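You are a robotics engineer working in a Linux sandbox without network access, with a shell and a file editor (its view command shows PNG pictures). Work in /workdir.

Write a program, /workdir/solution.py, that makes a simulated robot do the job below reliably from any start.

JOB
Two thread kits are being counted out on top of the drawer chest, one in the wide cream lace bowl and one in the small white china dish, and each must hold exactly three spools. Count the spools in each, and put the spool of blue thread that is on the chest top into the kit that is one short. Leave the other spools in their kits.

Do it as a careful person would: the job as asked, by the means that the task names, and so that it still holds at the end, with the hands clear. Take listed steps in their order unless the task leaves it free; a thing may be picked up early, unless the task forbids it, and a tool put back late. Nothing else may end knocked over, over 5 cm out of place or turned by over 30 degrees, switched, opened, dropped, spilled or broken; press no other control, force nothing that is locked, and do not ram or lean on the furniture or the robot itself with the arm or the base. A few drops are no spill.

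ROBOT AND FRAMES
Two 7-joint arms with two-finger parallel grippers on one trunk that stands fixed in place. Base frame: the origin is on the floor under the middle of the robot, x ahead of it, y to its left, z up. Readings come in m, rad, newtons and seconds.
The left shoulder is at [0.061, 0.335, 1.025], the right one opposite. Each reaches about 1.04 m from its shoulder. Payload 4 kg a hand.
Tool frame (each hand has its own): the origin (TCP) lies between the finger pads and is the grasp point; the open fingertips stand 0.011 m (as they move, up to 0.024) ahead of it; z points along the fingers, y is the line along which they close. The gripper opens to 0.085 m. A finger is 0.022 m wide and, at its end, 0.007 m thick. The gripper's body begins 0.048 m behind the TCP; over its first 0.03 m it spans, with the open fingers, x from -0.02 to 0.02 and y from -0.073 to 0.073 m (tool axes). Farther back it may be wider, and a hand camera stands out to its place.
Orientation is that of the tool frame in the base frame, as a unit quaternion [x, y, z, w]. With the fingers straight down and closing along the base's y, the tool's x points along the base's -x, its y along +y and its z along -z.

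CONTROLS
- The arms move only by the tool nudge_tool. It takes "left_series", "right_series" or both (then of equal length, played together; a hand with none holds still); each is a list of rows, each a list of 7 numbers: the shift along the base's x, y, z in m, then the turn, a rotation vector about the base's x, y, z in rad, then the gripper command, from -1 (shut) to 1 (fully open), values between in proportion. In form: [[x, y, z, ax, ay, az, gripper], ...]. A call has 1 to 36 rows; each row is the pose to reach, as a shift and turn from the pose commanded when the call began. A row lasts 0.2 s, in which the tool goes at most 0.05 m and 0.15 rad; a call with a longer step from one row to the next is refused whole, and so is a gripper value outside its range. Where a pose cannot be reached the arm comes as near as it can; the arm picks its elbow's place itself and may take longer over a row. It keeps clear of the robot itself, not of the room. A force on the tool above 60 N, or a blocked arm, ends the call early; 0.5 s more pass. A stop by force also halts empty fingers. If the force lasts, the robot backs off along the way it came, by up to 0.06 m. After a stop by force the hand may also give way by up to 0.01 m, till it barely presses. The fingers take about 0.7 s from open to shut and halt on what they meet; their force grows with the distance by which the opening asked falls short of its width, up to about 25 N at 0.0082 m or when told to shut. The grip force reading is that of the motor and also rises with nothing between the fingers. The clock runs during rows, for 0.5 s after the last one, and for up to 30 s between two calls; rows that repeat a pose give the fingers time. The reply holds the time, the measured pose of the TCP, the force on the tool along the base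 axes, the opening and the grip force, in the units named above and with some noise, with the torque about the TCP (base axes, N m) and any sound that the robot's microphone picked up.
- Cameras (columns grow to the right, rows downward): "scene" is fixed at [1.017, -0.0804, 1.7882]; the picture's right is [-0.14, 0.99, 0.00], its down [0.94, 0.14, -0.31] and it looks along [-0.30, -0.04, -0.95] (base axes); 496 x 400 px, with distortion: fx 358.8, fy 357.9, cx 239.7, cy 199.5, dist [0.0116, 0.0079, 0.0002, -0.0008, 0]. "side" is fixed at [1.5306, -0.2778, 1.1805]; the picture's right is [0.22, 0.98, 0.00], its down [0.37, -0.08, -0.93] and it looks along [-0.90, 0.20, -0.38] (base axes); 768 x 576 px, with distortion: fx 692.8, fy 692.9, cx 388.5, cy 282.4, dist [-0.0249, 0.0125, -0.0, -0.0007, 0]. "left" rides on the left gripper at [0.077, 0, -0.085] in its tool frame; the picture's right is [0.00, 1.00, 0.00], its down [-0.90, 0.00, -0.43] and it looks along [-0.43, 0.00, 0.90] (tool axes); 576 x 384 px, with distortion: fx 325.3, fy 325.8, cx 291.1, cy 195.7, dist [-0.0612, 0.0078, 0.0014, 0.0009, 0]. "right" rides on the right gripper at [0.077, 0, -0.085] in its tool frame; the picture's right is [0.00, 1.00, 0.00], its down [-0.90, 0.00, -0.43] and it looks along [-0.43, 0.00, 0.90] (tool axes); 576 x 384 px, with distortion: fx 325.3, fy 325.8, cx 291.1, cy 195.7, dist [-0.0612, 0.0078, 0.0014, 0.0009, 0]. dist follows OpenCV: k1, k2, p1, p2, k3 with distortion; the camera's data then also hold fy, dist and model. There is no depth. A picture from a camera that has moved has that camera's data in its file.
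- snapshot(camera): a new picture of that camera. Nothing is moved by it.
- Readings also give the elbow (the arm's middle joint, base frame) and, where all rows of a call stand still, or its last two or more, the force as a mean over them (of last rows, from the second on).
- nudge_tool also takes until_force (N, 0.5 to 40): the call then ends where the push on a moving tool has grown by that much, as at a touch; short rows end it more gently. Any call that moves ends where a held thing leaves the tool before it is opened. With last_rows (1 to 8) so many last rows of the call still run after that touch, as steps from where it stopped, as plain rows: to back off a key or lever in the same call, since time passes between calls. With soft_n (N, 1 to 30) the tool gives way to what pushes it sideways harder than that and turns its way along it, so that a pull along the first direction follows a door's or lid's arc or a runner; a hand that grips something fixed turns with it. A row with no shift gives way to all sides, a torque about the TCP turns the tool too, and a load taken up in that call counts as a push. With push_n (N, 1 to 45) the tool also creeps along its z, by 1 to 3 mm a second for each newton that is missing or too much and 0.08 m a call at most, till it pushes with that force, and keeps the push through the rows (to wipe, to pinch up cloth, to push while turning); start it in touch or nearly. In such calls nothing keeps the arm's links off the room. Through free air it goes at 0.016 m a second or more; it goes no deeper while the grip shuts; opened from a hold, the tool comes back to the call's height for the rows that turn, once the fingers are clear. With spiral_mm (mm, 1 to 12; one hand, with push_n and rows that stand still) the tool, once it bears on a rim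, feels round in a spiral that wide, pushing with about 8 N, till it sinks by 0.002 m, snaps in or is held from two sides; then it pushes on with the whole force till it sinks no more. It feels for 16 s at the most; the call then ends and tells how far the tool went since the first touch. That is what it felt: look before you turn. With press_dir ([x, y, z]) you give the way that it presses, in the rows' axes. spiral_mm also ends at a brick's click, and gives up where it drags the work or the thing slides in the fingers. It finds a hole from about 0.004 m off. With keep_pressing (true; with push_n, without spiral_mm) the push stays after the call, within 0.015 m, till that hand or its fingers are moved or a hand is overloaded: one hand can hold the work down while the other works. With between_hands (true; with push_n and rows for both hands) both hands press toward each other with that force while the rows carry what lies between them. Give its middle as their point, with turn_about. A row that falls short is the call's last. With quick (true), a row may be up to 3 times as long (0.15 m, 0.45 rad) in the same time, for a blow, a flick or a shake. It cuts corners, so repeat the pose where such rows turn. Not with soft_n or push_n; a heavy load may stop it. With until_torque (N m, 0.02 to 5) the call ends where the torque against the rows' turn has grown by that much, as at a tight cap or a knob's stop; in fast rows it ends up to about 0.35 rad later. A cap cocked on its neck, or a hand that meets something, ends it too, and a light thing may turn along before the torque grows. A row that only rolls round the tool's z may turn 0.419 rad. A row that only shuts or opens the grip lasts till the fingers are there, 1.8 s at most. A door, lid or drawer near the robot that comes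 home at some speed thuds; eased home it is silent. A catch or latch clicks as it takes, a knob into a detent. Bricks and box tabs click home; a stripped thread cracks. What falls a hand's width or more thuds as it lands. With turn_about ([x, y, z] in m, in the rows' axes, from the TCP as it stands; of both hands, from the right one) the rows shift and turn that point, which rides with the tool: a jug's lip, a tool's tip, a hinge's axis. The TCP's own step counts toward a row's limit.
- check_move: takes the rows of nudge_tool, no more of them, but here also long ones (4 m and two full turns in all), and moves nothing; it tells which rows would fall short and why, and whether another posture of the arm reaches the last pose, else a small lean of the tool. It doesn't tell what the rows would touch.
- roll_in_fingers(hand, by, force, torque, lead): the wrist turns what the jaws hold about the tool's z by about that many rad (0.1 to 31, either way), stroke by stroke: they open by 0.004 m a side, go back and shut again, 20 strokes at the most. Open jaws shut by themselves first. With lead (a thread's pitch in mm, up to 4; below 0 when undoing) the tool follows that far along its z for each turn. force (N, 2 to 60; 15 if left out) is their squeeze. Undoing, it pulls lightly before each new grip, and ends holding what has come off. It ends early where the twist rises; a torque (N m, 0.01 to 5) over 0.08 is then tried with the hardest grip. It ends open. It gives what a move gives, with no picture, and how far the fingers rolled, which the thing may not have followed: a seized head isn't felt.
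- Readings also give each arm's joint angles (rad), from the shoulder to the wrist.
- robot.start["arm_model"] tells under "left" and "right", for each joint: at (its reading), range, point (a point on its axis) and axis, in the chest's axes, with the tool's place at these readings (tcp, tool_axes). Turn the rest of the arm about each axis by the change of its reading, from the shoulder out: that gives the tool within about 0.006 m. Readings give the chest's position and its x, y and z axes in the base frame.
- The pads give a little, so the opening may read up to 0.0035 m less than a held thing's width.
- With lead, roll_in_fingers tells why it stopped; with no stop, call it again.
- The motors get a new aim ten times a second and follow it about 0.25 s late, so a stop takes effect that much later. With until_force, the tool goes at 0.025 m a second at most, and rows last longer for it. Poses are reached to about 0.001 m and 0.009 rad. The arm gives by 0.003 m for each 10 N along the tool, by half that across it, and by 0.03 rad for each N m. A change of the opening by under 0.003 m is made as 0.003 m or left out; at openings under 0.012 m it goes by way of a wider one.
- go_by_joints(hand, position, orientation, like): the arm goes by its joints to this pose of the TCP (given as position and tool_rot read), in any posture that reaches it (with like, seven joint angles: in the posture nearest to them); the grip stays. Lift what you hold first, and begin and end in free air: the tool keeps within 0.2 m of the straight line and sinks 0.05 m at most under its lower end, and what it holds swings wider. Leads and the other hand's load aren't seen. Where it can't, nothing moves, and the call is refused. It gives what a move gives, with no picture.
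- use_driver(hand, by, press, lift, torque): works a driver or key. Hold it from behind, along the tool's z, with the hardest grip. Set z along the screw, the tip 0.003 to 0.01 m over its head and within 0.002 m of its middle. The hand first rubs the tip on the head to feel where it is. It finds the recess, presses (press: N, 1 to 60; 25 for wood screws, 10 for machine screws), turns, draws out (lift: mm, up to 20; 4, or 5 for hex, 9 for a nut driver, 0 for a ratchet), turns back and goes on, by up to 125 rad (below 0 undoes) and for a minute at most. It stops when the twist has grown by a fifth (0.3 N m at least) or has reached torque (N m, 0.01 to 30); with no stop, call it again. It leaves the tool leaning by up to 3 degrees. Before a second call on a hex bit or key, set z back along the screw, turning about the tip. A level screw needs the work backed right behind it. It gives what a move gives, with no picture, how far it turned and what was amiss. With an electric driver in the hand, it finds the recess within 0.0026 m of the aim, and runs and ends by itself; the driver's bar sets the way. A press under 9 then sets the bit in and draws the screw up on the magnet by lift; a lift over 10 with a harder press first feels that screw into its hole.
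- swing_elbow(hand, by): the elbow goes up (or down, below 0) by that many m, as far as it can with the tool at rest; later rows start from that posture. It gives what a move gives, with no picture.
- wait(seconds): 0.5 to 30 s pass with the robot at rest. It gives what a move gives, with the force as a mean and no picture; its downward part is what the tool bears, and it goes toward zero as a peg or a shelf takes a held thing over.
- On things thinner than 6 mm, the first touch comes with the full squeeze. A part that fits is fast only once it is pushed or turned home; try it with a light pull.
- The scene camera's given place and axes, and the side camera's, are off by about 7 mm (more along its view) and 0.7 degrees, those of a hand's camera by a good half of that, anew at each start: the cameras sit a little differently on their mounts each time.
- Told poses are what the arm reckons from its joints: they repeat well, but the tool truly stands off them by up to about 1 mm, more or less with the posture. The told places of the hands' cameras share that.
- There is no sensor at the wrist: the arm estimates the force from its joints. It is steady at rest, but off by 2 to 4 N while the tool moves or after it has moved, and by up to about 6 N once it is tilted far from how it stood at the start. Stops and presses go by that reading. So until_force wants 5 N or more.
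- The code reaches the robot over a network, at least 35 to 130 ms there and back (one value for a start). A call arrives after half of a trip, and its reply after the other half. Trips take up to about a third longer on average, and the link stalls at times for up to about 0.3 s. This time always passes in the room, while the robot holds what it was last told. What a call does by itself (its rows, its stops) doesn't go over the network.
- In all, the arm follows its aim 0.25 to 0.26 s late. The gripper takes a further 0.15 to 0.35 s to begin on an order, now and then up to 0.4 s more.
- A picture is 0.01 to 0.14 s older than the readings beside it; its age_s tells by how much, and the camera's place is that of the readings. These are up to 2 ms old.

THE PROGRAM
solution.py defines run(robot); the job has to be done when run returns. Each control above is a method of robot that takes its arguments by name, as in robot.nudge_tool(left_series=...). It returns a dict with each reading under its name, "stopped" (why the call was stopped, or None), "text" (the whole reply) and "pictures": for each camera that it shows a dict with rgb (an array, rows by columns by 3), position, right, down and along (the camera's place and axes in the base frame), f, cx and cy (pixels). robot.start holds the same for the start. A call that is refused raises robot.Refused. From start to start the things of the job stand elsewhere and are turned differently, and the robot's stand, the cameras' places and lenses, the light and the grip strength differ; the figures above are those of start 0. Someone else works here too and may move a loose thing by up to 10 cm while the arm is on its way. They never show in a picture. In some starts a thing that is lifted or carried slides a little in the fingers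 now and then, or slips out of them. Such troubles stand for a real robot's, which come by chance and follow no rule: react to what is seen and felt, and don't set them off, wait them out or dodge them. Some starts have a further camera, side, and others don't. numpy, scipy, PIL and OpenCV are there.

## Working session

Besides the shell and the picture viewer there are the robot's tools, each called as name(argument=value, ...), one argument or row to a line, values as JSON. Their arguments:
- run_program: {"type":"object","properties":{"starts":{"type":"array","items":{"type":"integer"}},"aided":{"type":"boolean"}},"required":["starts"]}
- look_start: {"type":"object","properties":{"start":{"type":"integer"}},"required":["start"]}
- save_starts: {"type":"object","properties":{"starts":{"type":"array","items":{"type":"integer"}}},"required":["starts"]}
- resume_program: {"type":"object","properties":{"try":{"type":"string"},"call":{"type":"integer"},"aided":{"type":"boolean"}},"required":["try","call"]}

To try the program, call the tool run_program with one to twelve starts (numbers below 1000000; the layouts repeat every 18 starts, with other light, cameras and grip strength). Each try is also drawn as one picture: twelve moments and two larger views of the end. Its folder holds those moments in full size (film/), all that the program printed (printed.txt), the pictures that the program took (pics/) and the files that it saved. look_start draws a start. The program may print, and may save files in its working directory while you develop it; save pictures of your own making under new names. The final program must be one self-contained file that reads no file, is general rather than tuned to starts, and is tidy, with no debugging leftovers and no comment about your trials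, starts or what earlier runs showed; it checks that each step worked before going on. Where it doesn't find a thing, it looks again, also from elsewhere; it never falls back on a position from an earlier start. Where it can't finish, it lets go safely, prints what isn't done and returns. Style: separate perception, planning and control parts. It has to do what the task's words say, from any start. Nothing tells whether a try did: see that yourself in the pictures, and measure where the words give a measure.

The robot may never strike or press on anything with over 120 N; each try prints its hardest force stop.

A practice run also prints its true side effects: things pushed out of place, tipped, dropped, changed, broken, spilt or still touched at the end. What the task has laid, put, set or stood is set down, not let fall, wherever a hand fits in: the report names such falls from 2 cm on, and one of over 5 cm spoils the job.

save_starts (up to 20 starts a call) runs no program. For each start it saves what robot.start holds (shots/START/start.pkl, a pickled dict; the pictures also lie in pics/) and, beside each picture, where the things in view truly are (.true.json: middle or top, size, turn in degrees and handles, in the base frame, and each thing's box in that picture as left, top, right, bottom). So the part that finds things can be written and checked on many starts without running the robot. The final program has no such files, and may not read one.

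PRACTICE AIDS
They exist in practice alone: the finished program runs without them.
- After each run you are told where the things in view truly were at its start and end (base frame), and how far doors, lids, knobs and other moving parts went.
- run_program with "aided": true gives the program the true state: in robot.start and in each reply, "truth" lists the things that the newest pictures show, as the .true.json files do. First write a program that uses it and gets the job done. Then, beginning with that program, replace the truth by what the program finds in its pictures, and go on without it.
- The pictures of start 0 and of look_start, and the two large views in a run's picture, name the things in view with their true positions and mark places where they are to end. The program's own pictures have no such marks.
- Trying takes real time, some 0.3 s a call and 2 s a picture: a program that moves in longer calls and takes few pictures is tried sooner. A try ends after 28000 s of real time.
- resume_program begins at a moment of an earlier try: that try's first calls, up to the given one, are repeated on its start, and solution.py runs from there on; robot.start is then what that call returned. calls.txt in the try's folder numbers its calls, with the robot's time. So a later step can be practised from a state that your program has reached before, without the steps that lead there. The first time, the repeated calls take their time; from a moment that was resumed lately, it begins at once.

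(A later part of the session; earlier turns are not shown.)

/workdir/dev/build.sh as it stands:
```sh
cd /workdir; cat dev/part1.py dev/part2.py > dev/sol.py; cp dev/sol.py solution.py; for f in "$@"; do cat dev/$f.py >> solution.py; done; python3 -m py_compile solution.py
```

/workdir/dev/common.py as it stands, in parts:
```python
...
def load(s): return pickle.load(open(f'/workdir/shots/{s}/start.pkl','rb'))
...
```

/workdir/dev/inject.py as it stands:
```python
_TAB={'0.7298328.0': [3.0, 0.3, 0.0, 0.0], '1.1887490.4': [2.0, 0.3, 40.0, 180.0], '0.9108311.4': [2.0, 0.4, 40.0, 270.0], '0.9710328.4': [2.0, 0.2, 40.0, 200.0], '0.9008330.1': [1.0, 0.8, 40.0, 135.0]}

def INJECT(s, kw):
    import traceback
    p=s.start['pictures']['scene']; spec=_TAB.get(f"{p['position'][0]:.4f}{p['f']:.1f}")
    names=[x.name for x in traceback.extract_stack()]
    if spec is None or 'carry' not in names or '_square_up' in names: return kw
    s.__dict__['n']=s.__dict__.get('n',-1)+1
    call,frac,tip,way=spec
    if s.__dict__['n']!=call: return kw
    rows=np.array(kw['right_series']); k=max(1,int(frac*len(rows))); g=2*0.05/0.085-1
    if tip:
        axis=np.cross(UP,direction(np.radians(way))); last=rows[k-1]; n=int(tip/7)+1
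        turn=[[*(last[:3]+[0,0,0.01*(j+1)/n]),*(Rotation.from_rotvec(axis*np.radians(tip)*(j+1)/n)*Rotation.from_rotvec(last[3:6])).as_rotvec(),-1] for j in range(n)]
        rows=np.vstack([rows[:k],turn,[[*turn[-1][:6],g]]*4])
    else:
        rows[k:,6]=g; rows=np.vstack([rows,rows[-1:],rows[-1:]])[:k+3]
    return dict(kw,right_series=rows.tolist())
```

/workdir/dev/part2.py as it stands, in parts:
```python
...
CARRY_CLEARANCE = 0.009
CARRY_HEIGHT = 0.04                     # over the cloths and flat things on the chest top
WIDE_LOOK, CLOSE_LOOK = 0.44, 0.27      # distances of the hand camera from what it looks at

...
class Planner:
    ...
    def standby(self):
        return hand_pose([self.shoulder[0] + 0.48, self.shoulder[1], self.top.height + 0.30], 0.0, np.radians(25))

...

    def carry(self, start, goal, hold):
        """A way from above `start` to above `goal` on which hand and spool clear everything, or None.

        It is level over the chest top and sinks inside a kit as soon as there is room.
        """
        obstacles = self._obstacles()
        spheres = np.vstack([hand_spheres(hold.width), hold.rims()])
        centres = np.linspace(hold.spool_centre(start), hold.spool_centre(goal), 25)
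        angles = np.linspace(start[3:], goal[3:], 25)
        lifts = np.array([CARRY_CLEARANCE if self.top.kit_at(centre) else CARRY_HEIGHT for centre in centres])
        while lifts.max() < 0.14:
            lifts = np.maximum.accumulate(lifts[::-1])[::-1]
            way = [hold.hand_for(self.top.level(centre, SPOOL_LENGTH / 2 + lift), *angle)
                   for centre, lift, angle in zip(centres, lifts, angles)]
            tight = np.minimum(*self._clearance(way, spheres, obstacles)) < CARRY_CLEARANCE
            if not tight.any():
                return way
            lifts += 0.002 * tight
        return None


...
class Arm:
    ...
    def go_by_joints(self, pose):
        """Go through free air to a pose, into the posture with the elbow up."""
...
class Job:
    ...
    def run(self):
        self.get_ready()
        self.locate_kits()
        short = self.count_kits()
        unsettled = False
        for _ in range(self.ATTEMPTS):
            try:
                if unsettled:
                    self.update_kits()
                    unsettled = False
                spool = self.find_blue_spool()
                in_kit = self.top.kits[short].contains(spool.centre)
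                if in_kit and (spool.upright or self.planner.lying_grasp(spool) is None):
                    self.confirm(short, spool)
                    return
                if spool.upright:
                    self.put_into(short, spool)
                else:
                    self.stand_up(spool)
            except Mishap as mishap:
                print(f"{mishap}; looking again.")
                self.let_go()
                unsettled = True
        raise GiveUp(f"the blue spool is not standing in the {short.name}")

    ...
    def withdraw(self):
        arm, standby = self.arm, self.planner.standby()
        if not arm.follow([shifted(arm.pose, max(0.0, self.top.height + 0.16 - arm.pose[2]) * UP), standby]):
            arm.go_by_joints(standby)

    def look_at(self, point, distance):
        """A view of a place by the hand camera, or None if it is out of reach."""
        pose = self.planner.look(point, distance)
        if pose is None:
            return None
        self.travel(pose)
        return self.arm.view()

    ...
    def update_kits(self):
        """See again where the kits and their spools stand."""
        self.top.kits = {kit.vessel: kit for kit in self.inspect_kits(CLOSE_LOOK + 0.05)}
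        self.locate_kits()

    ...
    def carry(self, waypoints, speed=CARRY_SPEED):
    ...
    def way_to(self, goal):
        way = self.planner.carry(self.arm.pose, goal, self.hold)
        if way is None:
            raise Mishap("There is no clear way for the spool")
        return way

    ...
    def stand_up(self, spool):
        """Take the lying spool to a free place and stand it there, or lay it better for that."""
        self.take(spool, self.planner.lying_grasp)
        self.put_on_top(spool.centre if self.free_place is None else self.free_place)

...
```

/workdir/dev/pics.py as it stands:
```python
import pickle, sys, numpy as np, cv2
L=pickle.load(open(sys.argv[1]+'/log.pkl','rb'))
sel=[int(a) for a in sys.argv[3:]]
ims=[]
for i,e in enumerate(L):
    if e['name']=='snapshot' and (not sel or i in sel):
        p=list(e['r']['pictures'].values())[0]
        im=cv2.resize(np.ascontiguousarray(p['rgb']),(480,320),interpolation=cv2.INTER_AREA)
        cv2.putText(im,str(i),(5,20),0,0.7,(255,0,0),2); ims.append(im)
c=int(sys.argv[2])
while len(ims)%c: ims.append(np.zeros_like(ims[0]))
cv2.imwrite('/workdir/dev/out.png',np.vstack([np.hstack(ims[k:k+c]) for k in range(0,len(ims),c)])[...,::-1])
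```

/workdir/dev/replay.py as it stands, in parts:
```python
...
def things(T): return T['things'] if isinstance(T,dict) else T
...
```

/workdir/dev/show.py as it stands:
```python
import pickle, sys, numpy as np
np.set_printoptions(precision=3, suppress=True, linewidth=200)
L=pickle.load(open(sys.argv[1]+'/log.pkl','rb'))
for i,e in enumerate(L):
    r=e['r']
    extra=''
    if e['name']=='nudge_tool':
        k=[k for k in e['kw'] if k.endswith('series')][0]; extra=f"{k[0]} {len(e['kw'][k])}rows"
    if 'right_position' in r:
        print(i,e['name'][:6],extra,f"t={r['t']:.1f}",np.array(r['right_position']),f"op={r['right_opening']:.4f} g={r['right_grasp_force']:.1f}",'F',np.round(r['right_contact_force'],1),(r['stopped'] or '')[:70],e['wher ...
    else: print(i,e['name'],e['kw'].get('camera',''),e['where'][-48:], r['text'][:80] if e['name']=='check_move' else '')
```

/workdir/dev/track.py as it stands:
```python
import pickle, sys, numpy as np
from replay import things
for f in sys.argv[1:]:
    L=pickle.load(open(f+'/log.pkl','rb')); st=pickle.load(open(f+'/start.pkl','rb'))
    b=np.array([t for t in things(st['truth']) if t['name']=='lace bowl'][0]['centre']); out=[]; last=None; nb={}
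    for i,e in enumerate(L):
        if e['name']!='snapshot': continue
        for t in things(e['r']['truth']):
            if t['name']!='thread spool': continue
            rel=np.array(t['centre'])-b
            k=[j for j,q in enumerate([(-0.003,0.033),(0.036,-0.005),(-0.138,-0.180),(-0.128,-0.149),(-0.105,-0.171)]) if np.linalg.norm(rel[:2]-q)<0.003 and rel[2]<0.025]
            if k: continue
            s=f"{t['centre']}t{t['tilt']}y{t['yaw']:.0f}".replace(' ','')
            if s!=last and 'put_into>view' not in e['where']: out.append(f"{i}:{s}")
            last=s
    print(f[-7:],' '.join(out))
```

```bash
cd /workdir; python3 dev/show.py runs/015_start31 | sed -n 18,66p | sed -e 's/_run_code//; s/>follow>_nudge//' | cut -c1-175 | awk '{$1=$1};1' | grep -v check_move; cd dev; python3 track.py ../runs/015_start31; cd ..; python3 dev/pics.py runs/015_start31 3 $(seq 26 62)
```

```text
17 snapshot right dule_as_main>>put_into>approach>picture
18 nudge_ r 12rows t=44.3 [ 0.797 -0.095 0.859] op=0.0500 g=0.0 F [-1. -0.3 1.8] >>put_into>approach>carry
19 nudge_ r 1rows t=45.5 [ 0.797 -0.095 0.859] op=0.0621 g=0.0 F [-1. -0.2 2. ] main>>let_go>release>set_opening>_nudge
20 nudge_ r 5rows t=47.0 [ 0.797 -0.095 0.86 ] op=0.0621 g=0.2 F [1. 0.1 2.4] run_code>let_go>release>follow>_square_up>_nudge
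21 nudge_ r 9rows t=49.4 [ 0.732 -0.142 0.865] op=0.0621 g=0.1 F [-2.7 -1.1 3.6] e_as_main>>let_go>release
22 nudge_ r 8rows t=51.6 [ 0.684 -0.177 0.868] op=0.0621 g=0.0 F [-0.9 -1.5 2.7] un_module_as_main>>let_go
23 nudge_ r 11rows t=55.4 [ 0.842 -0.115 0.963] op=0.0621 g=0.0 F [-1.1 0.1 1.6] de>update_kits>inspect_kits>travel
24 snapshot right _main>>update_kits>inspect_kits>picture
25 nudge_ r 9rows t=57.8 [ 0.713 -0.261 0.963] op=0.0621 g=0.2 F [ 0.8 -0.4 2.3] de>update_kits>inspect_kits>travel
26 snapshot right _main>>update_kits>inspect_kits>picture
27 nudge_ r 8rows t=61.1 [ 0.637 -0.143 1.071] op=0.0621 g=0.1 F [-0.9 0.1 1.7] ool>blue_spool_near>look_at>travel
28 snapshot right _blue_spool>blue_spool_near>look_at>view>picture
29 nudge_ r 8rows t=63.6 [ 0.707 -0.154 0.918] op=0.0621 g=0.1 F [-0.8 0.2 1.3] ool>blue_spool_near>look_at>travel
30 snapshot right _blue_spool>blue_spool_near>look_at>view>picture
31 nudge_ r 11rows t=66.6 [ 0.793 -0.151 0.867] op=0.0440 g=0.1 F [ 0.9 -0.5 1.2] ain>>stand_up>take>travel
32 snapshot right ule_as_main>>stand_up>take>view>picture
33 nudge_ r 10rows t=71.2 [ 0.803 -0.132 0.79 ] op=0.0440 g=0.0 F [ 1.6 -2. 1.8] le_as_main>>stand_up>take
34 nudge_ r 1rows t=72.9 [ 0.803 -0.132 0.79 ] op=0.0305 g=35.4 F [ 1.7 -1.9 1.8] _main>>stand_up>take>set_opening>_nudge
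36 nudge_ r 13rows t=76.2 [ 0.612 -0.088 0.842] op=0.0300 g=35.7 F [ 1.4 -0.6 0.2] run_code>stand_up>put_on_top>carry
37 nudge_ r 7rows t=78.2 [ 0.612 -0.089 0.797] op=0.0300 g=35.5 F [-0.3 -0.5 0.2] stand_up>put_on_top>set_down>carry
38 nudge_ r 14rows t=79.8 [ 0.613 -0.089 0.797] op=0.0300 g=36.1 F [ 0. -0.9 0.3] stopped in row 5 (right hand): the force on the tool changed by as muc _on_top>set_down>lo
39 nudge_ r 13rows t=81.4 [ 0.612 -0.088 0.797] op=0.0300 g=35.7 F [ 0.1 -0.6 0.5] stopped in row 5 (right hand): the force on the tool changed by as muc _on_top>set_down>lo
40 nudge_ r 1rows t=82.6 [ 0.612 -0.088 0.797] op=0.0424 g=0.0 F [ 0.2 -0.4 0.2] p>put_on_top>set_down>release>set_opening>_nudge
41 nudge_ r 9rows t=85.0 [ 0.593 -0.097 0.875] op=0.0424 g=0.0 F [ 1.8 -0.6 0.9] and_up>put_on_top>set_down>release
42 nudge_ r 10rows t=88.8 [ 0.456 -0.158 1.071] op=0.0424 g=0.0 F [-1.1 -0.2 0.9] ool>blue_spool_near>look_at>travel
43 snapshot right _blue_spool>blue_spool_near>look_at>view>picture
44 nudge_ r 8rows t=91.5 [ 0.518 -0.124 0.917] op=0.0421 g=0.0 F [0.1 0.2 2. ] ool>blue_spool_near>look_at>travel
45 snapshot right _blue_spool>blue_spool_near>look_at>view>picture
46 nudge_ r 6rows t=93.5 [ 0.547 -0.11 0.845] op=0.0599 g=0.1 F [-1.1 -0.1 1.2] ain>>stand_up>take>travel
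47 snapshot right ule_as_main>>stand_up>take>view>picture
48 nudge_ r 9rows t=97.8 [ 0.599 -0.089 0.789] op=0.0599 g=0.1 F [ 0.3 -0.9 1.9] le_as_main>>stand_up>take
49 nudge_ r 1rows t=99.2 [ 0.598 -0.089 0.789] op=0.0305 g=35.8 F [ 0.2 -0.9 1.8] _main>>stand_up>take>set_opening>_nudge
52 nudge_ r 27rows t=100.8 [ 0.599 -0.088 0.842] op=0.0000 g=25.9 F [ 0.5 -0.2 0.4] stopped in row 5 (right hand): the held thing left the tool; the comma run_code>stand_up>
53 nudge_ r 8rows t=103.0 [ 0.561 -0.102 0.887] op=0.0000 g=25.4 F [0.8 0.9 1.3] un_module_as_main>>let_go
54 nudge_ r 11rows t=105.8 [ 0.844 -0.113 0.963] op=0.0000 g=25.2 F [0.3 0.2 1.9] de>update_kits>inspect_kits>travel
55 snapshot right _main>>update_kits>inspect_kits>picture
56 nudge_ r 9rows t=108.3 [ 0.717 -0.26 0.963] op=0.0000 g=25.9 F [ 0.5 -0.4 0.2] de>update_kits>inspect_kits>travel
57 snapshot right _main>>update_kits>inspect_kits>picture
58 nudge_ r 11rows t=112.5 [ 0.451 -0.157 1.071] op=0.0000 g=25.7 F [ 0.5 -0.2 2.2] ool>blue_spool_near>look_at>travel
59 snapshot right _blue_spool>blue_spool_near>look_at>view>picture
60 nudge_ r 8rows t=116.0 [ 0.524 -0.138 0.917] op=0.0000 g=25.6 F [-2.2 0.5 3.1] ool>blue_spool_near>look_at>travel
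61 snapshot right _blue_spool>blue_spool_near>look_at>view>picture
62 nudge_ r 6rows t=118.0 [ 0.552 -0.128 0.845] op=0.0608 g=0.0 F [-1.6 -1.2 3.1] ain>>stand_up>take>travel
63 snapshot right ule_as_main>>stand_up>take>view>picture
64 nudge_ r 10rows t=122.6 [ 0.603 -0.104 0.789] op=0.0608 g=0.2 F [ 0.2 -2.3 1.6] le_as_main>>stand_up>take
65 nudge_ r 1rows t=124.5 [ 0.603 -0.104 0.789] op=0.0305 g=35.8 F [ 0.2 -2.2 1.5] _main>>stand_up>take>set_opening>_nudge
start31 3:[0.622,-0.082,0.787]t0y137 15:[0.622,-0.084,0.827]t0y139 17:[0.783,-0.087,0.834]t0y139 24:[0.808,-0.124,0.776]t89y143 43:[0.617,-0.079,0.775]t90y114 55:[0.623,-0.097,0.775]t90y113 70:[0.644,-0.238,0.015]t90y117
```

View /workdir/dev/out.png

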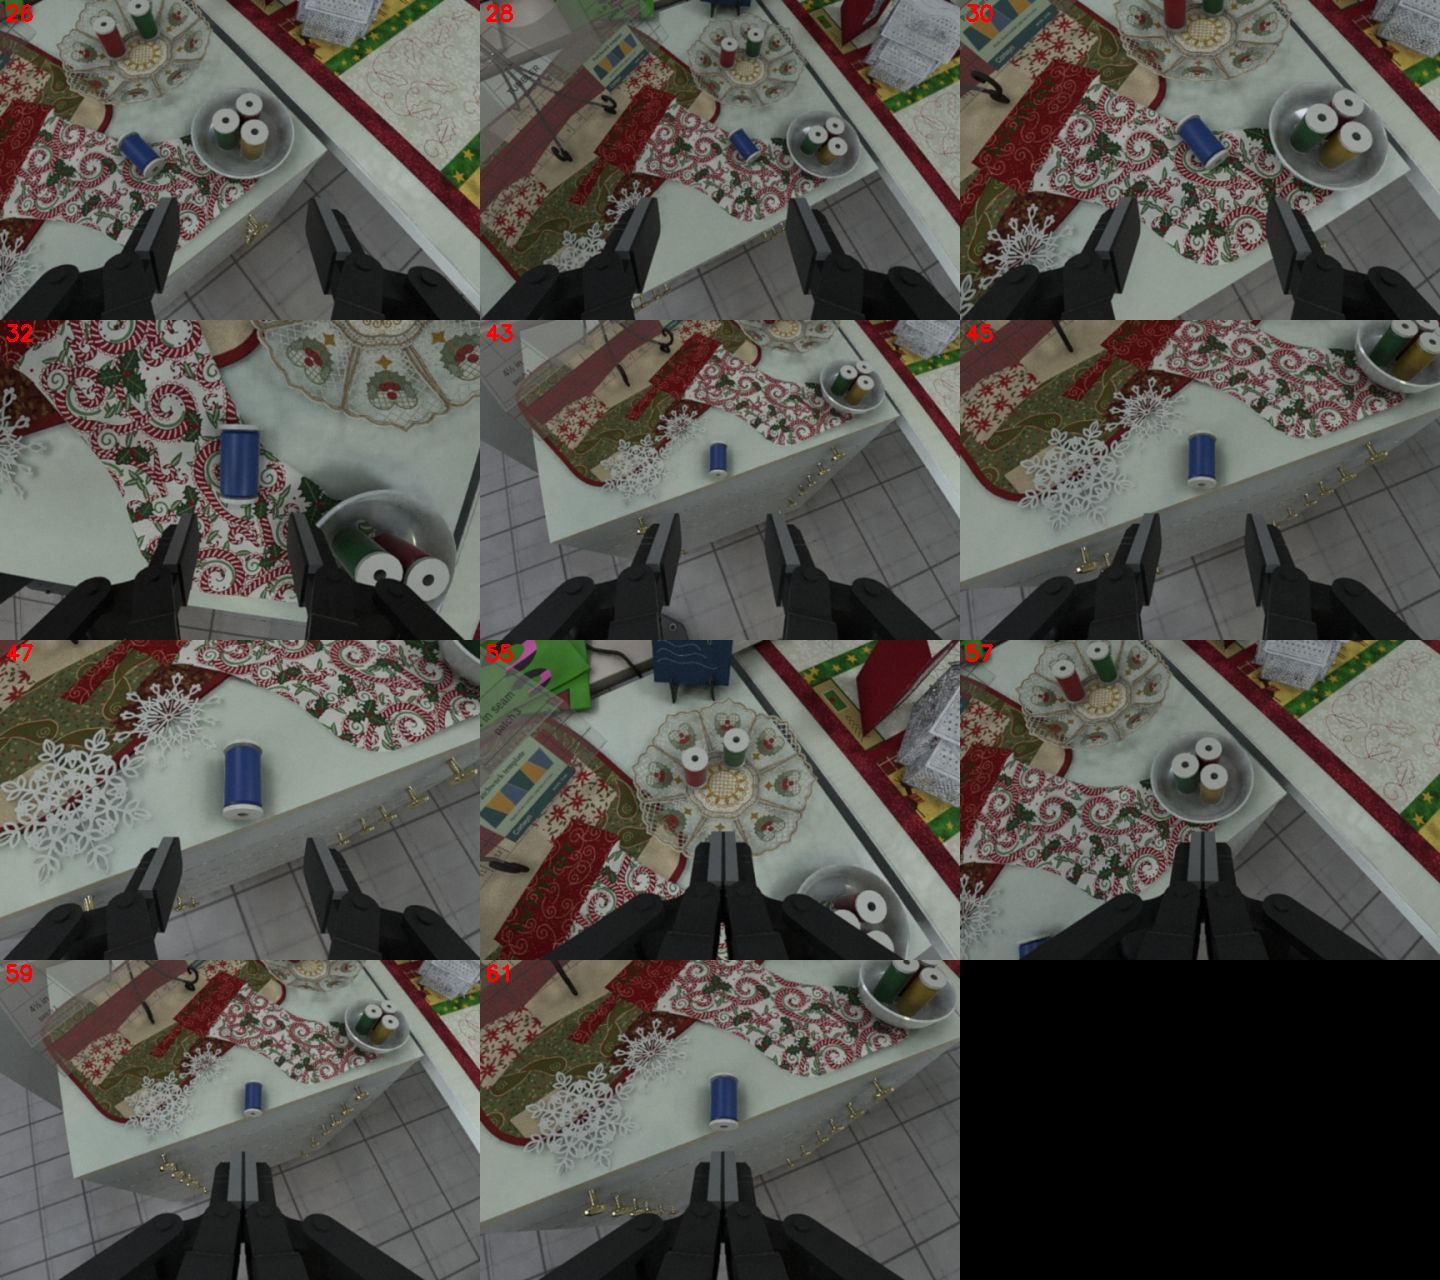

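```bash
cd /workdir && cat > dev/t19.py <<'EOF'
import sys,glob; sys.path.insert(0,'dev')
from replay import *
from scipy.spatial.transform import Rotation as R
for f in sorted(glob.glob('runs/009*')+glob.glob('runs/014*')+glob.glob('runs/015*')):
    L=pickle.load(open(f+'/log.pkl','rb')); T=None
    for i,e in enumerate(L):
        if e['name']=='snapshot': T=e['r'].get('truth')
        if 'stand_up>take>set_opening' in e['where']:
            r=e['r']; p=np.array(r['right_position']); M=R.from_quat(r['right_tool_rot']).as_matrix()
            t=min([t for t in things(T) if t['name']=='thread spool'],key=lambda t:np.linalg.norm(np.array(t['centre'])-p))
            rel=M.T@(np.array(t['centre'])-p); tilt=np.degrees(np.arctan2(M[2,0],-M[2,2]))
            corner=p+M@[-0.011*np.sign(tilt),0,0.0242]
            s=f"{f[5:]} {i} tilt {tilt:.0f} rel {np.round(1000*rel,1)} overlap {1000*(t['centre'][2]-corner[2]):.1f} op {r['right_opening']:.4f} g {r['right_grasp_force']:.0f} |"
            for g in L[i+1:]:
                q=g['r']
                if 'right_opening' not in q or g['name']=='snapshot': continue
                if 'release' in g['where']: break
                s+=f" z{q['right_position'][2]:.3f}/{1000*q['right_opening']:.1f}"
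                if 'left the tool' in (q['stopped'] or ''): s+=' LOST '+q['stopped'][:18]; break
            print(s)
EOF
python3 dev/t19.py; python3 - <<'EOF'
import pickle,numpy as np
np.set_printoptions(precision=3,suppress=True,linewidth=200)
L=pickle.load(open('/workdir/runs/015_start31/log.pkl','rb'))
print(np.array(L[52]['kw']['right_series'])[:8]); print(L[52]['r']['text'][:330])
for i in range(66,70): print(i,L[i]['name'],L[i]['r'].get('stopped'),L[i]['r'].get('right_position'))
EOF
```

```text
009_start23 33 tilt 45 rel [ 5.1  0.8 23.2] overlap 12.1 op 0.0302 g 44 | z0.858/30.2 z0.816/30.2 z0.807/30.2
009_start25 32 tilt 45 rel [ 4.4  1.2 22.9] overlap 11.8 op 0.0304 g 23 | z0.848/30.4 z0.815/30.4 z0.808/30.4
009_start26 32 tilt 45 rel [ 5.1  0.9 22.2] overlap 12.8 op 0.0300 g 30 | z0.847/30.0 z0.815/30.0 z0.807/30.0
009_start27 32 tilt 45 rel [ 6.7  0.5 21.7] overlap 14.3 op 0.0304 g 21 | z0.843/0.0 LOST stopped in row 7 (
009_start27 47 tilt 45 rel [ 6.9  0.5 21.4] overlap 14.6 op 0.0304 g 21 | z0.845/30.4 z0.814/30.4 z0.805/30.4
014_start30 35 tilt 45 rel [ 5.8  1.5 23.2] overlap 12.6 op 0.0304 g 27 | z0.790/30.4 z0.790/30.4
014_start30 68 tilt 45 rel [ 7.2  0.2 25.6] overlap 12.0 op 0.0304 g 28 | z0.851/30.4 z0.848/30.4 z0.815/30.4 z0.811/30.4 z0.811/30.4
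014_start36 32 tilt 45 rel [ 7.   0.1 21.3] overlap 14.8 op 0.0300 g 43 | z0.846/30.0 z0.814/30.0 z0.808/30.0
014_start37 33 tilt 55 rel [ 4.1  2.2 18.3] overlap 15.8 op 0.0299 g 28 | z0.850/29.9 z0.817/29.9 z0.805/29.9
015_start30 35 tilt 55 rel [ 5.8  1.5 25.4] overlap 13.1 op 0.0304 g 28 | z0.850/30.4 z0.818/30.4 z0.811/30.4
015_start31 34 tilt 15 rel [ 5.4 -1.5 16.1] overlap 12.0 op 0.0305 g 35 | z0.842/30.0 z0.797/30.0 z0.797/30.0 z0.797/30.0
015_start31 49 tilt 45 rel [ 5.2 -2.2 24.9] overlap 10.9 op 0.0305 g 36 | z0.842/0.0 LOST stopped in row 5 (
015_start31 65 tilt 45 rel [ 5.5  1.5 24.9] overlap 11.1 op 0.0305 g 36 | z0.845/0.0 LOST stopped in row 7 (
015_start33 33 tilt 45 rel [ 6.7  0.9 21.5] overlap 14.4 op 0.0304 g 23 | z0.847/30.4 z0.815/30.4 z0.807/30.4
[[ 0.     0.     0.007  0.     0.     0.    -1.   ]
 [ 0.     0.     0.021  0.     0.     0.    -1.   ]
 [ 0.     0.     0.041  0.     0.     0.    -1.   ]
 [ 0.     0.001  0.053 -0.014  0.032 -0.035 -1.   ]
 [ 0.001  0.002  0.054 -0.034  0.086 -0.093 -1.   ]
 [ 0.002  0.003  0.055 -0.051  0.142 -0.151 -1.   ]
 [ 0.002  0.004  0.056 -0.065  0.199 -0.208 -1.   ]
 [ 0.003  0.005  0.057 -0.075  0.257 -0.265 -1.   ]]
t: 100.8
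left_position: [0.4197, 0.3354, 1.1652]
left_tool_rot: [-0.214, 0.977, 0.001, -0.001]
left_contact_force: [-0.5, -1.9, 0.6]
left_wrist_torque: [0.31, -0.1, 0.07]
left_opening: 0.0853
left_grasp_force: 0.0
left_joint angles: [-0.326, 0.131, -0.368, 1.346, 0.049, 1.676, 2.676]
left_elbow: [0.1081, 0.352, 1.442]
right_posi
66 check_move None None
67 nudge_tool stopped in row 7 (right hand): the held thing left the tool; the commanded pose is now the measured one [0.605, -0.0983, 0.845]
68 nudge_tool None [0.5723, -0.1046, 0.8947]
69 nudge_tool None [0.8437, -0.1152, 0.9625]
```

```bash
cd /workdir && python3 - <<'EOF'
def rep(s,a,b,n=1):
    assert s.count(a)==n,(s.count(a),a)
    return s.replace(a,b)
p=open('dev/part2.py').read()
p=rep(p,'''CARRY_HEIGHT = 0.04                     # over the cloths and flat things on the chest top
''','''CARRY_HEIGHT = 0.04                     # on the way to a kit: higher than the vessels' rims
SHIFT_HEIGHT = 0.02                     # to another place on the chest top: higher than the cloths
''')
p=rep(p,"    def carry(self, start, goal, hold):\n","    def carry(self, start, goal, hold, height):\n")
p=rep(p,"else CARRY_HEIGHT for centre in centres])","else height for centre in centres])")
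p=rep(p,'''        way = self.planner.carry(self.arm.pose, goal, self.hold)
        if way is None:''','''        way = self.planner.carry(self.arm.pose, goal, self.hold, CARRY_HEIGHT)
        if way is None:''')
p=rep(p,'''            way = self.planner.carry(self.arm.pose, goal, self.hold)
            if way and''','''            way = self.planner.carry(self.arm.pose, goal, self.hold, SHIFT_HEIGHT)
            if way and''')
open('dev/part2.py','w').write(p)
EOF
python3 dev/mkinject.py 31:2:0.3:40:180 27:1:0.6:40:225 28:1:0.6:40:90 29:2:0.5:40:45 && sh dev/build.sh harness inject
```

```text
(no output)
```

run_program(
  starts=[31,27,28,29],
  aided=true,
)

```text
start 31: the program ran to its end; ended at 237 s after 128 calls; force stops 0; side effects: none; picture: runs/016_start31/film.png
truly, at the start (base frame, m): thread spool middle [0.622, -0.082, 0.787], turned 137.0 degrees; lace bowl middle [0.97, -0.078, 0.778], turned -33.0 degrees; large lace snowflake middle [0.551, 0.043, 0.763], turned -33.0 degrees; tumbler ruler middle [0.765, 0.201, 0.859], turned -17.0 degrees; wrought easel middle [0.773, 0.214, 0.887], turned -17.0 degrees; small lace snowflake middle [0.651, 0.008, 0.763], turned -40.0 degrees
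truly, at the end (base frame, m): thread spool middle [0.951, -0.094, 0.789], turned -168.0 degrees; lace bowl middle [0.97, -0.078, 0.778], turned -33.0 degrees; thread spool middle [0.831, -0.257, 0.796], turned -44.0 degrees; thread spool middle [0.841, -0.226, 0.796], turned -46.0 degrees; bead dish middle [0.845, -0.244, 0.779], turned -45.0 degrees; thread spool middle [0.864, -0.248, 0.795], turned -45.0 degrees
truly, parts that move: top chest drawer slides from 0 (shut) to 344 (open) mm: 0 at the start, 0 to 0 on the way, 0 at the end; second chest drawer slides from 0 (shut) to 344 (open) mm: 0 at the start, 0 to 0 on the way, 0 at the end; third chest drawer slides from 0 (shut) to 344 (open) mm: 0 at the start, 0 to 0 on the way, 0 at the end
Counted 2 in the lace bowl, 3 in the china dish.
The spool slipped out of the fingers; looking again.
The fingers did not get round the spool; looking again.
The hand was held up while carrying the spool; looking again.
The hand was held up while carrying the spool; looking again.
Done: the blue spool stands in the lace bowl, and each kit holds 3 spools.

start 27: the program ran to its end; ended at 131 s after 68 calls; force stops 0; side effects: none; picture: runs/016_start27/film.png
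truly, at the start (base frame, m): thread spool middle [0.614, -0.145, 0.787], turned 142.0 degrees; lace bowl middle [0.97, -0.148, 0.778], turned -33.0 degrees; large lace snowflake middle [0.551, -0.028, 0.763], turned -33.0 degrees; tumbler ruler middle [0.765, 0.13, 0.859], turned -17.0 degrees; wrought easel middle [0.773, 0.143, 0.887], turned -17.0 degrees; small lace snowflake middle [0.651, -0.062, 0.763], turned -40.0 degrees; quilted placemat middle [0.745, 0.076, 0.761], its own corners [[0.493, 0.034, 0.762], [0.861, -0.134, 0.762], [1.001, 0.129, 0.762], [0.625, 0.286, 0.762]], 100% lying open
truly, at the end (base frame, m): thread spool middle [0.957, -0.166, 0.789], turned 175.0 degrees; lace bowl middle [0.97, -0.148, 0.778], turned -33.0 degrees; thread spool middle [0.831, -0.328, 0.796], turned -44.0 degrees; thread spool middle [0.841, -0.297, 0.796], turned -46.0 degrees; small lace snowflake middle [0.651, -0.062, 0.763], turned -40.0 degrees; bead dish middle [0.845, -0.314, 0.779], turned -45.0 degrees; thread spool middle [0.864, -0.319, 0.795], turned -45.0 degrees; large lace snowflake middle [0.551, -0.028, 0.763], turned -33.0 degrees; christmas stocking middle [0.786, -0.149, 0.762], its own corners [[0.632, 0.022, 0.763], [0.811, -0.343, 0.762], [0.873, 0.02, 0.763], [0.72, 0.047, 0.764]], 100% lying open
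truly, parts that move: top chest drawer slides from 0 (shut) to 344 (open) mm: 0 at the start, 0 to 0 on the way, 0 at the end; second chest drawer slides from 0 (shut) to 344 (open) mm: 0 at the start, 0 to 0 on the way, 0 at the end; third chest drawer slides from 0 (shut) to 344 (open) mm: 0 at the start, 0 to 0 on the way, 0 at the end
Counted 2 in the lace bowl, 3 in the china dish.
The spool slipped out of the fingers; looking again.
Done: the blue spool stands in the lace bowl, and each kit holds 3 spools.

start 28: the program ran to its end; ended at 139 s after 68 calls; force stops 0; side effects: none; picture: runs/016_start28/film.png
truly, at the start (base frame, m): thread spool middle [0.646, -0.208, 0.787], turned -38.0 degrees; lace bowl middle [0.934, -0.184, 0.778], turned -33.0 degrees; large lace snowflake middle [0.515, -0.063, 0.763], turned -33.0 degrees; tumbler ruler middle [0.73, 0.095, 0.859], turned -17.0 degrees; wrought easel middle [0.737, 0.108, 0.887], turned -17.0 degrees; small lace snowflake middle [0.616, -0.098, 0.763], turned -40.0 degrees; quilted placemat middle [0.709, 0.041, 0.761], its own corners [[0.458, -0.002, 0.762], [0.825, -0.169, 0.762], [0.966, 0.093, 0.762], [0.59, 0.251, 0.762]], 100% lying open
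truly, at the end (base frame, m): thread spool middle [0.912, -0.195, 0.789], turned -15.0 degrees; lace bowl middle [0.934, -0.184, 0.778], turned -33.0 degrees; thread spool middle [0.796, -0.364, 0.796], turned -44.0 degrees; thread spool middle [0.806, -0.332, 0.796], turned -46.0 degrees; small lace snowflake middle [0.616, -0.098, 0.763], turned -40.0 degrees; bead dish middle [0.81, -0.35, 0.779], turned -45.0 degrees; thread spool middle [0.829, -0.355, 0.795], turned -45.0 degrees; christmas stocking middle [0.751, -0.184, 0.762], its own corners [[0.596, -0.013, 0.763], [0.776, -0.378, 0.762], [0.838, -0.015, 0.763], [0.685, 0.012, 0.764]], 100% lying open; large lace snowflake middle [0.515, -0.063, 0.763], turned -33.0 degrees
truly, parts that move: top chest drawer slides from 0 (shut) to 344 (open) mm: 0 at the start, 0 to 0 on the way, 0 at the end; second chest drawer slides from 0 (shut) to 344 (open) mm: 0 at the start, 0 to 0 on the way, 0 at the end; third chest drawer slides from 0 (shut) to 344 (open) mm: 0 at the start, 0 to 0 on the way, 0 at the end
Counted 2 in the lace bowl, 3 in the china dish.
The spool slipped out of the fingers; looking again.
Done: the blue spool stands in the lace bowl, and each kit holds 3 spools.

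start 29: the program ran to its end; ended at 275 s after 154 calls; force stops 0; side effects: none; picture: runs/016_start29/film.png
truly, at the start (base frame, m): thread spool middle [0.612, -0.073, 0.787], turned 137.0 degrees; lace bowl middle [0.899, -0.078, 0.778], turned -33.0 degrees; large lace snowflake middle [0.48, 0.043, 0.763], turned -33.0 degrees; small lace snowflake middle [0.58, 0.008, 0.763], turned -40.0 degrees; tumbler ruler middle [0.695, 0.201, 0.859], turned -17.0 degrees; wrought easel middle [0.702, 0.214, 0.887], turned -17.0 degrees; quilted placemat middle [0.674, 0.147, 0.761], its own corners [[0.422, 0.104, 0.762], [0.79, -0.063, 0.762], [0.931, 0.199, 0.762], [0.554, 0.357, 0.762]], 100% lying open; christmas stocking middle [0.715, -0.078, 0.762], its own corners [[0.561, 0.093, 0.763], [0.74, -0.272, 0.762], [0.803, 0.091, 0.763], [0.649, 0.118, 0.764]], 100% lying open; top chest drawer middle [0.663, -0.001, 0.684], slid to 0.0 (shut 0.0, open 0.344)
truly, at the end (base frame, m): thread spool middle [0.877, -0.097, 0.789], turned 78.0 degrees; lace bowl middle [0.899, -0.078, 0.778], turned -33.0 degrees; thread spool middle [0.761, -0.258, 0.796], turned -44.0 degrees; thread spool middle [0.77, -0.226, 0.796], turned -46.0 degrees; thread spool middle [0.793, -0.248, 0.795], turned -45.0 degrees; bead dish middle [0.774, -0.244, 0.779], turned -45.0 degrees; wrought easel middle [0.702, 0.214, 0.887], turned -17.0 degrees; christmas stocking middle [0.715, -0.079, 0.762], its own corners [[0.561, 0.093, 0.763], [0.74, -0.272, 0.762], [0.803, 0.089, 0.763], [0.649, 0.115, 0.764]], 100% lying open; tumbler ruler middle [0.695, 0.201, 0.859], turned -17.0 degrees
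truly, parts that move: top chest drawer slides from 0 (shut) to 344 (open) mm: 0 at the start, 0 to 0 on the way, 0 at the end; second chest drawer slides from 0 (shut) to 344 (open) mm: 0 at the start, 0 to 0 on the way, 0 at the end; third chest drawer slides from 0 (shut) to 344 (open) mm: 0 at the start, 0 to 0 on the way, 0 at the end
Counted 2 in the lace bowl, 3 in the china dish.
The spool slipped out of the fingers; looking again.
The spool slipped out of the fingers; looking again.
The hand was held up while carrying the spool; looking again.
The hand was held up while carrying the spool; looking again.
Done: the blue spool stands in the lace bowl, and each kit holds 3 spools.
```

```bash
cd /workdir && python3 - <<'EOF'
import pickle,numpy as np
np.set_printoptions(precision=3,suppress=True,linewidth=200)
from scipy.spatial.transform import Rotation as R
for f in('016_start31','016_start29'):
    L=pickle.load(open(f'runs/{f}/log.pkl','rb')); prev=None; print(f)
    for i,e in enumerate(L):
        r=e['r']
        if e['name'] not in('nudge_tool','go_by_joints'): continue
        if prev is not None and 'right_series' in e['kw'] and 'lower_until' not in e['where']:
            row=np.array(e['kw']['right_series'][-1]); want=np.array(prev['right_position'])+row[:3]
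            rot=(R.from_rotvec(row[3:6])*R.from_quat(prev['right_tool_rot'])*R.from_quat(r['right_tool_rot']).inv()).magnitude()
            err=np.array(r['right_position'])-want
            if r['stopped'] or np.abs(err).max()>0.004 or rot>0.03:
                M=R.from_quat(r['right_tool_rot']).as_matrix()
                print(i,e['where'][-46:-14],np.array(r['right_position']),'err',err,'%.2f'%rot,'tilt %.0f'%np.degrees(np.arctan2(M[2,0],-M[2,2])),'F',r['right_contact_force'],'J',np.round(r['right_joint angles'],1),(r['stopped'] or '')[:90])
                print('    ',[l[:200] for l in r['text'].split('\n') if l and not l.startswith(('t:','left','right_','chest','stopped'))])
        prev=r
EOF
cd dev; python3 track.py ../runs/016_start31 ../runs/016_start29
```

```text
016_start31
45 _as_main>_run_code>put_into>take [ 0.575 -0.13   0.842] err [-0.04  -0.039  0.04 ] 0.01 tilt 55 F [-0.2, -2.3, 2.7] J [ 3.1 -0.8  3.1  2.2 -2.3  0.8  3.1] 
     ['right hand out of reach, approached as far as the arm can: row 3 (row 3: joint 1, 3, 7 at its end (1 is at the shoulder); short by 0.013 m and 0.017 rad)', "right joints allow a turn about the tool's z of: [6.283, 0.0]"]
64 as_main>_run_code>put_into>carry [ 0.887 -0.1    0.841] err [-0.057 -0.001  0.026] 0.04 tilt 50 F [-0.4, -0.8, 1.8] J [ 2.8 -1.6  1.6  1.  -1.5 -0.7  3.1] 
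     ['right hand out of reach, approached as far as the arm can: row 2 (row 2: joint 7 at its end (1 is at the shoulder); short by 0.012 m and 0.017 rad)', "right joints allow a turn about the tool's z of: [6.109, 0.0]"]
89 as_main>_run_code>put_into>carry [ 0.897 -0.101  0.837] err [-0.049  0.004  0.021] 0.04 tilt 50 F [-0.3, -0.9, 1.6] J [ 2.8 -1.5  1.6  1.  -1.6 -0.7  3.1] 
     ['right hand out of reach, approached as far as the arm can: row 3 (row 3: joint 7 at its end (1 is at the shoulder); short by 0.018 m and 0.017 rad)', "right joints allow a turn about the tool's z of: [6.283, 0.0]"]
016_start29
35 n_code>stand_up>put_on_top>carry [ 0.715 -0.071  0.821] err [ 0.107 -0.003 -0.001] 1.18 tilt 29 F [0.3, -0.1, 0.1] J [ 1.   1.1  1.   1.4 -1.1  0.7  0.3] stopped in row 5 (right hand): the held thing left the tool; the commanded pose is now the
     ["right joints allow a turn about the tool's z of: [3.491, -4.189]"]
88 as_main>_run_code>put_into>carry [ 0.866 -0.102  0.816] err [-0.005  0.     0.001] 0.01 tilt 50 F [1.1, -0.5, -2.5] J [ 2.8 -1.6  1.6  1.1 -1.5 -0.6  3.1] 
     ['right hand out of reach, approached as far as the arm can: row 6 (row 6: joint 7 at its end (1 is at the shoulder); short by 0.006 m and 0.0 rad)', "right joints allow a turn about the tool's z of: [6.109, 0.0]"]
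114 as_main>_run_code>put_into>carry [ 0.864 -0.101  0.818] err [-0.008  0.001  0.001] 0.01 tilt 50 F [-0.4, -2.2, 0.6] J [ 2.8 -1.6  1.6  1.1 -1.5 -0.6  3.1] 
     ['right hand out of reach, approached as far as the arm can: row 6 (row 6: joint 7 at its end (1 is at the shoulder); short by 0.007 m and 0.0 rad)', "right joints allow a turn about the tool's z of: [6.109, 0.0]"]
start31 3:[0.622,-0.082,0.787]t0y137 14:[0.622,-0.083,0.826]t0y138 16:[0.781,-0.088,0.833]t2y145 23:[0.798,-0.126,0.777]t90y135 42:[0.622,-0.081,0.787]t0y-170 59:[0.622,-0.081,0.827]t0y-169 61:[0.8,-0.089,0.835]t0y-168 63:[0.889,-0.093,0.828]t0y-165 73:[0.621,-0.083,0.787]t0y-166 84:[0.621,-0.083,0.826]t0y-165 86:[0.801,-0.09,0.831]t2y-164 88:[0.891,-0.093,0.826]t2y-161 98:[0.624,-0.082,0.787]t0y-164 109:[0.624,-0.082,0.825]t0y-164 111:[0.787,-0.089,0.833]t0y-164 113:[0.892,-0.094,0.824]t1y-161 115:[0.95,-0.095,0.796]t2y-168 121:[0.951,-0.094,0.789]t0y-168
start29 3:[0.612,-0.073,0.787]t0y137 15:[0.609,-0.074,0.828]t0y137 17:[0.721,-0.082,0.833]t0y137 23:[0.736,-0.069,0.778]t87y180 38:[0.737,-0.071,0.778]t87y-176 56:[0.612,-0.076,0.775]t90y116 83:[0.611,-0.075,0.827]t180y64 85:[0.723,-0.084,0.831]t180y64 87:[0.812,-0.091,0.826]t180y67 109:[0.608,-0.075,0.827]t180y68 111:[0.722,-0.084,0.832]t180y68 113:[0.812,-0.093,0.827]t179y75 123:[0.611,-0.073,0.787]t180y81 135:[0.61,-0.074,0.827]t180y82 137:[0.722,-0.083,0.832]t179y80 139:[0.813,-0.091,0.825]t179y86 141:[0.877,-0.096,0.793]t178y79 147:[0.877,-0.097,0.789]t180y78
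```

```bash
cd /workdir && python3 - <<'EOF'
def rep(s,a,b,n=1):
    assert s.count(a)==n,(s.count(a),a)
    return s.replace(a,b)
p=open('dev/part2.py').read()
p=rep(p,'''                if unsettled:
                    self.update_kits()
''','''                if unsettled:
                    self.unwind()
                    self.update_kits()
''')
p=rep(p,'''                    self.stand_up(spool)
            except''','''                    self.stand_up(spool)
                    self.unwind()
            except''')
p=rep(p,'''    def look_at(self, point, distance):
''','''    def unwind(self):
        """Return to the working posture, in which no joint is near its end."""
        self.withdraw()
        self.arm.go_by_joints(self.planner.standby())

    def look_at(self, point, distance):
''')
open('dev/part2.py','w').write(p)
EOF
sh dev/build.sh harness inject
```

```text
(no output)
```

run_program(
  starts=[31,29,28],
  aided=true,
)

```text
start 31: the program ran to its end; ended at 184 s after 90 calls; force stops 0; side effects: none; picture: runs/017_start31/film.png
truly, at the start (base frame, m): thread spool middle [0.622, -0.082, 0.787], turned 137.0 degrees; lace bowl middle [0.97, -0.078, 0.778], turned -33.0 degrees; large lace snowflake middle [0.551, 0.043, 0.763], turned -33.0 degrees; tumbler ruler middle [0.765, 0.201, 0.859], turned -17.0 degrees; wrought easel middle [0.773, 0.214, 0.887], turned -17.0 degrees; small lace snowflake middle [0.651, 0.008, 0.763], turned -40.0 degrees
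truly, at the end (base frame, m): thread spool middle [0.953, -0.096, 0.789], turned 93.0 degrees; lace bowl middle [0.97, -0.078, 0.778], turned -33.0 degrees; thread spool middle [0.831, -0.257, 0.796], turned -44.0 degrees; thread spool middle [0.841, -0.226, 0.796], turned -46.0 degrees; bead dish middle [0.845, -0.244, 0.779], turned -45.0 degrees; thread spool middle [0.864, -0.248, 0.795], turned -45.0 degrees
truly, parts that move: top chest drawer slides from 0 (shut) to 344 (open) mm: 0 at the start, 0 to 0 on the way, 0 at the end; second chest drawer slides from 0 (shut) to 344 (open) mm: 0 at the start, 0 to 0 on the way, 0 at the end; third chest drawer slides from 0 (shut) to 344 (open) mm: 0 at the start, 0 to 0 on the way, 0 at the end
Counted 2 in the lace bowl, 3 in the china dish.
The spool slipped out of the fingers; looking again.
Done: the blue spool stands in the lace bowl, and each kit holds 3 spools.

start 29: the program ran to its end; ended at 178 s after 90 calls; force stops 0; side effects: none; picture: runs/017_start29/film.png
truly, at the start (base frame, m): thread spool middle [0.612, -0.073, 0.787], turned 137.0 degrees; lace bowl middle [0.899, -0.078, 0.778], turned -33.0 degrees; large lace snowflake middle [0.48, 0.043, 0.763], turned -33.0 degrees; small lace snowflake middle [0.58, 0.008, 0.763], turned -40.0 degrees; tumbler ruler middle [0.695, 0.201, 0.859], turned -17.0 degrees; wrought easel middle [0.702, 0.214, 0.887], turned -17.0 degrees; quilted placemat middle [0.674, 0.147, 0.761], its own corners [[0.422, 0.104, 0.762], [0.79, -0.063, 0.762], [0.931, 0.199, 0.762], [0.554, 0.357, 0.762]], 100% lying open; christmas stocking middle [0.715, -0.078, 0.762], its own corners [[0.561, 0.093, 0.763], [0.74, -0.272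, 0.762], [0.803, 0.091, 0.763], [0.649, 0.118, 0.764]], 100% lying open; top chest drawer middle [0.663, -0.001, 0.684], slid to 0.0 (shut 0.0, open 0.344)
truly, at the end (base frame, m): thread spool middle [0.878, -0.096, 0.789], turned -59.0 degrees; lace bowl middle [0.899, -0.078, 0.778], turned -33.0 degrees; thread spool middle [0.761, -0.257, 0.796], turned -44.0 degrees; thread spool middle [0.77, -0.226, 0.796], turned -46.0 degrees; thread spool middle [0.793, -0.248, 0.795], turned -45.0 degrees; bead dish middle [0.774, -0.244, 0.779], turned -45.0 degrees; wrought easel middle [0.702, 0.214, 0.887], turned -17.0 degrees; christmas stocking middle [0.715, -0.078, 0.762], its own corners [[0.561, 0.093, 0.763], [0.74, -0.272, 0.761], [0.803, 0.09, 0.763], [0.649, 0.118, 0.764]], 100% lying open; tumbler ruler middle [0.695, 0.201, 0.859], turned -17.0 degrees
truly, parts that move: top chest drawer slides from 0 (shut) to 344 (open) mm: 0 at the start, 0 to 0 on the way, 0 at the end; second chest drawer slides from 0 (shut) to 344 (open) mm: 0 at the start, 0 to 0 on the way, 0 at the end; third chest drawer slides from 0 (shut) to 344 (open) mm: 0 at the start, 0 to 0 on the way, 0 at the end
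Counted 2 in the lace bowl, 3 in the china dish.
The spool slipped out of the fingers; looking again.
Done: the blue spool stands in the lace bowl, and each kit holds 3 spools.

start 28: the program ran to its end; ended at 107 s after 55 calls; force stops 0; side effects: none; picture: runs/017_start28/film.png
truly, at the start (base frame, m): thread spool middle [0.646, -0.208, 0.787], turned -38.0 degrees; lace bowl middle [0.934, -0.184, 0.778], turned -33.0 degrees; large lace snowflake middle [0.515, -0.063, 0.763], turned -33.0 degrees; tumbler ruler middle [0.73, 0.095, 0.859], turned -17.0 degrees; wrought easel middle [0.737, 0.108, 0.887], turned -17.0 degrees; small lace snowflake middle [0.616, -0.098, 0.763], turned -40.0 degrees; quilted placemat middle [0.709, 0.041, 0.761], its own corners [[0.458, -0.002, 0.762], [0.825, -0.169, 0.762], [0.966, 0.093, 0.762], [0.59, 0.251, 0.762]], 100% lying open
truly, at the end (base frame, m): thread spool middle [0.92, -0.203, 0.789], turned -59.0 degrees; lace bowl middle [0.934, -0.184, 0.778], turned -33.0 degrees; thread spool middle [0.796, -0.364, 0.796], turned -44.0 degrees; thread spool middle [0.806, -0.332, 0.796], turned -46.0 degrees; small lace snowflake middle [0.616, -0.098, 0.763], turned -40.0 degrees; bead dish middle [0.81, -0.35, 0.779], turned -45.0 degrees; thread spool middle [0.829, -0.355, 0.795], turned -45.0 degrees; christmas stocking middle [0.75, -0.184, 0.762], its own corners [[0.596, -0.013, 0.763], [0.776, -0.378, 0.762], [0.838, -0.015, 0.763], [0.685, 0.012, 0.764]], 100% lying open; large lace snowflake middle [0.515, -0.063, 0.763], turned -33.0 degrees
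truly, parts that move: top chest drawer slides from 0 (shut) to 344 (open) mm: 0 at the start, 0 to 0 on the way, 0 at the end; second chest drawer slides from 0 (shut) to 344 (open) mm: 0 at the start, 0 to 0 on the way, 0 at the end; third chest drawer slides from 0 (shut) to 344 (open) mm: 0 at the start, 0 to 0 on the way, 0 at the end
Counted 2 in the lace bowl, 3 in the china dish.
The spool slipped out of the fingers; looking again.
Done: the blue spool stands in the lace bowl, and each kit holds 3 spools.
```

```bash
cd /workdir && sh dev/build.sh && wc -l solution.py && grep -nE "pickle|open\(|truth|INJECT|debug|start [0-9]|trial|TODO|import " solution.py; awk 'length>120{print FILENAME": "FNR": "length}' solution.py; python3 -m pyflakes solution.py 2>&1 | head; python3 - <<'EOF'
import ast,re
src=open('/workdir/solution.py').read(); tree=ast.parse(src)
names=[n.name for n in ast.walk(tree) if isinstance(n,(ast.FunctionDef,ast.ClassDef))]
names+=[t.id for n in tree.body if isinstance(n,ast.Assign) for x in n.targets for t in ast.walk(x) if isinstance(t,ast.Name)]
print('unused:',[n for n in names if len(re.findall(r'\b'+n+r'\b',src))<2 and not n.startswith('__')])
EOF
grep -n "#" solution.py | cut -c1-130
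```

```text
1292 solution.py
8:from dataclasses import dataclass, field
10:import cv2
11:import numpy as np
12:from scipy import ndimage, optimize
13:from scipy.spatial import cKDTree
14:from scipy.spatial.transform import Rotation
solution.py: 532: 121
python3.13: No module named pyflakes
unused: []
19:# ------------------------------------------------------------------ the things and the hand
21:NOMINAL_TOP = 0.76          # height at which the search begins; the chest top is then measured
23:SPOOL_FACE_RADIUS = 0.0146  # the flat part of a spool's white end
24:EDGE_BLOOM = 0.4            # pixels by which a bright edge seems to lie too far out
59:    lying_along: float = None   # heading of its axis if it lies on its side
70:    foot: np.ndarray            # middle of the vessel's underside
108:# ------------------------------------------------------------------------------- perception
479:# --------------------------------------------------------------------------------- planning
481:WRIST_REACH = (0.30, 0.718)             # comfortable distances from shoulder to wrist
482:HEADING_RANGE = np.radians(125)         # either way from the line shoulder - hand
484:APPROACH = 0.08                         # length of the straight way in and out, along the fingers
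485:RELEASE_GAP = 0.006                     # between each finger and a spool that is let go
486:AMPLE = 0.014                           # clearance beyond which more is no better
488:CARRY_HEIGHT = 0.04                     # on the way to a kit: higher than the vessels' rims
489:SHIFT_HEIGHT = 0.02                     # to another place on the chest top: higher than the cloths
490:WIDE_LOOK, CLOSE_LOOK = 0.44, 0.27      # distances of the hand camera from what it looks at
543:    axis: np.ndarray            # toward the end that is to be on top
778:# ---------------------------------------------------------------------------------- control
781:FREE_SPEED, CARRY_SPEED, CLOSE_SPEED = 0.045, 0.028, 0.018      # metres a row, at the most
782:TURN_PER_METRE = 3.0                                            # radians that count as a metre
783:ELBOW_UP = [0.0, 0.4, 0.0, 1.8, 0.0, 0.4, 0.0]                  # joints mid-range, camera on top
785:KIT_STOPS = (0.15, 0.06)                                        # distances at which the kit is seen anew
797:        self.askew = Rotation.identity()        # from `pose` to how the tool stands after a hindered move
929:        self.hold = None            # how the spool sits in the hand, while it is held
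930:        self.last_seen = None       # where the blue spool was last known to be
931:        self.missed_at = None       # where the open fingers last failed to find it
932:        self.free_place = None      # bare chest top on which it has stood
961:    # -- getting about
1018:    # -- finding and counting
1092:    # -- handling the spool
```

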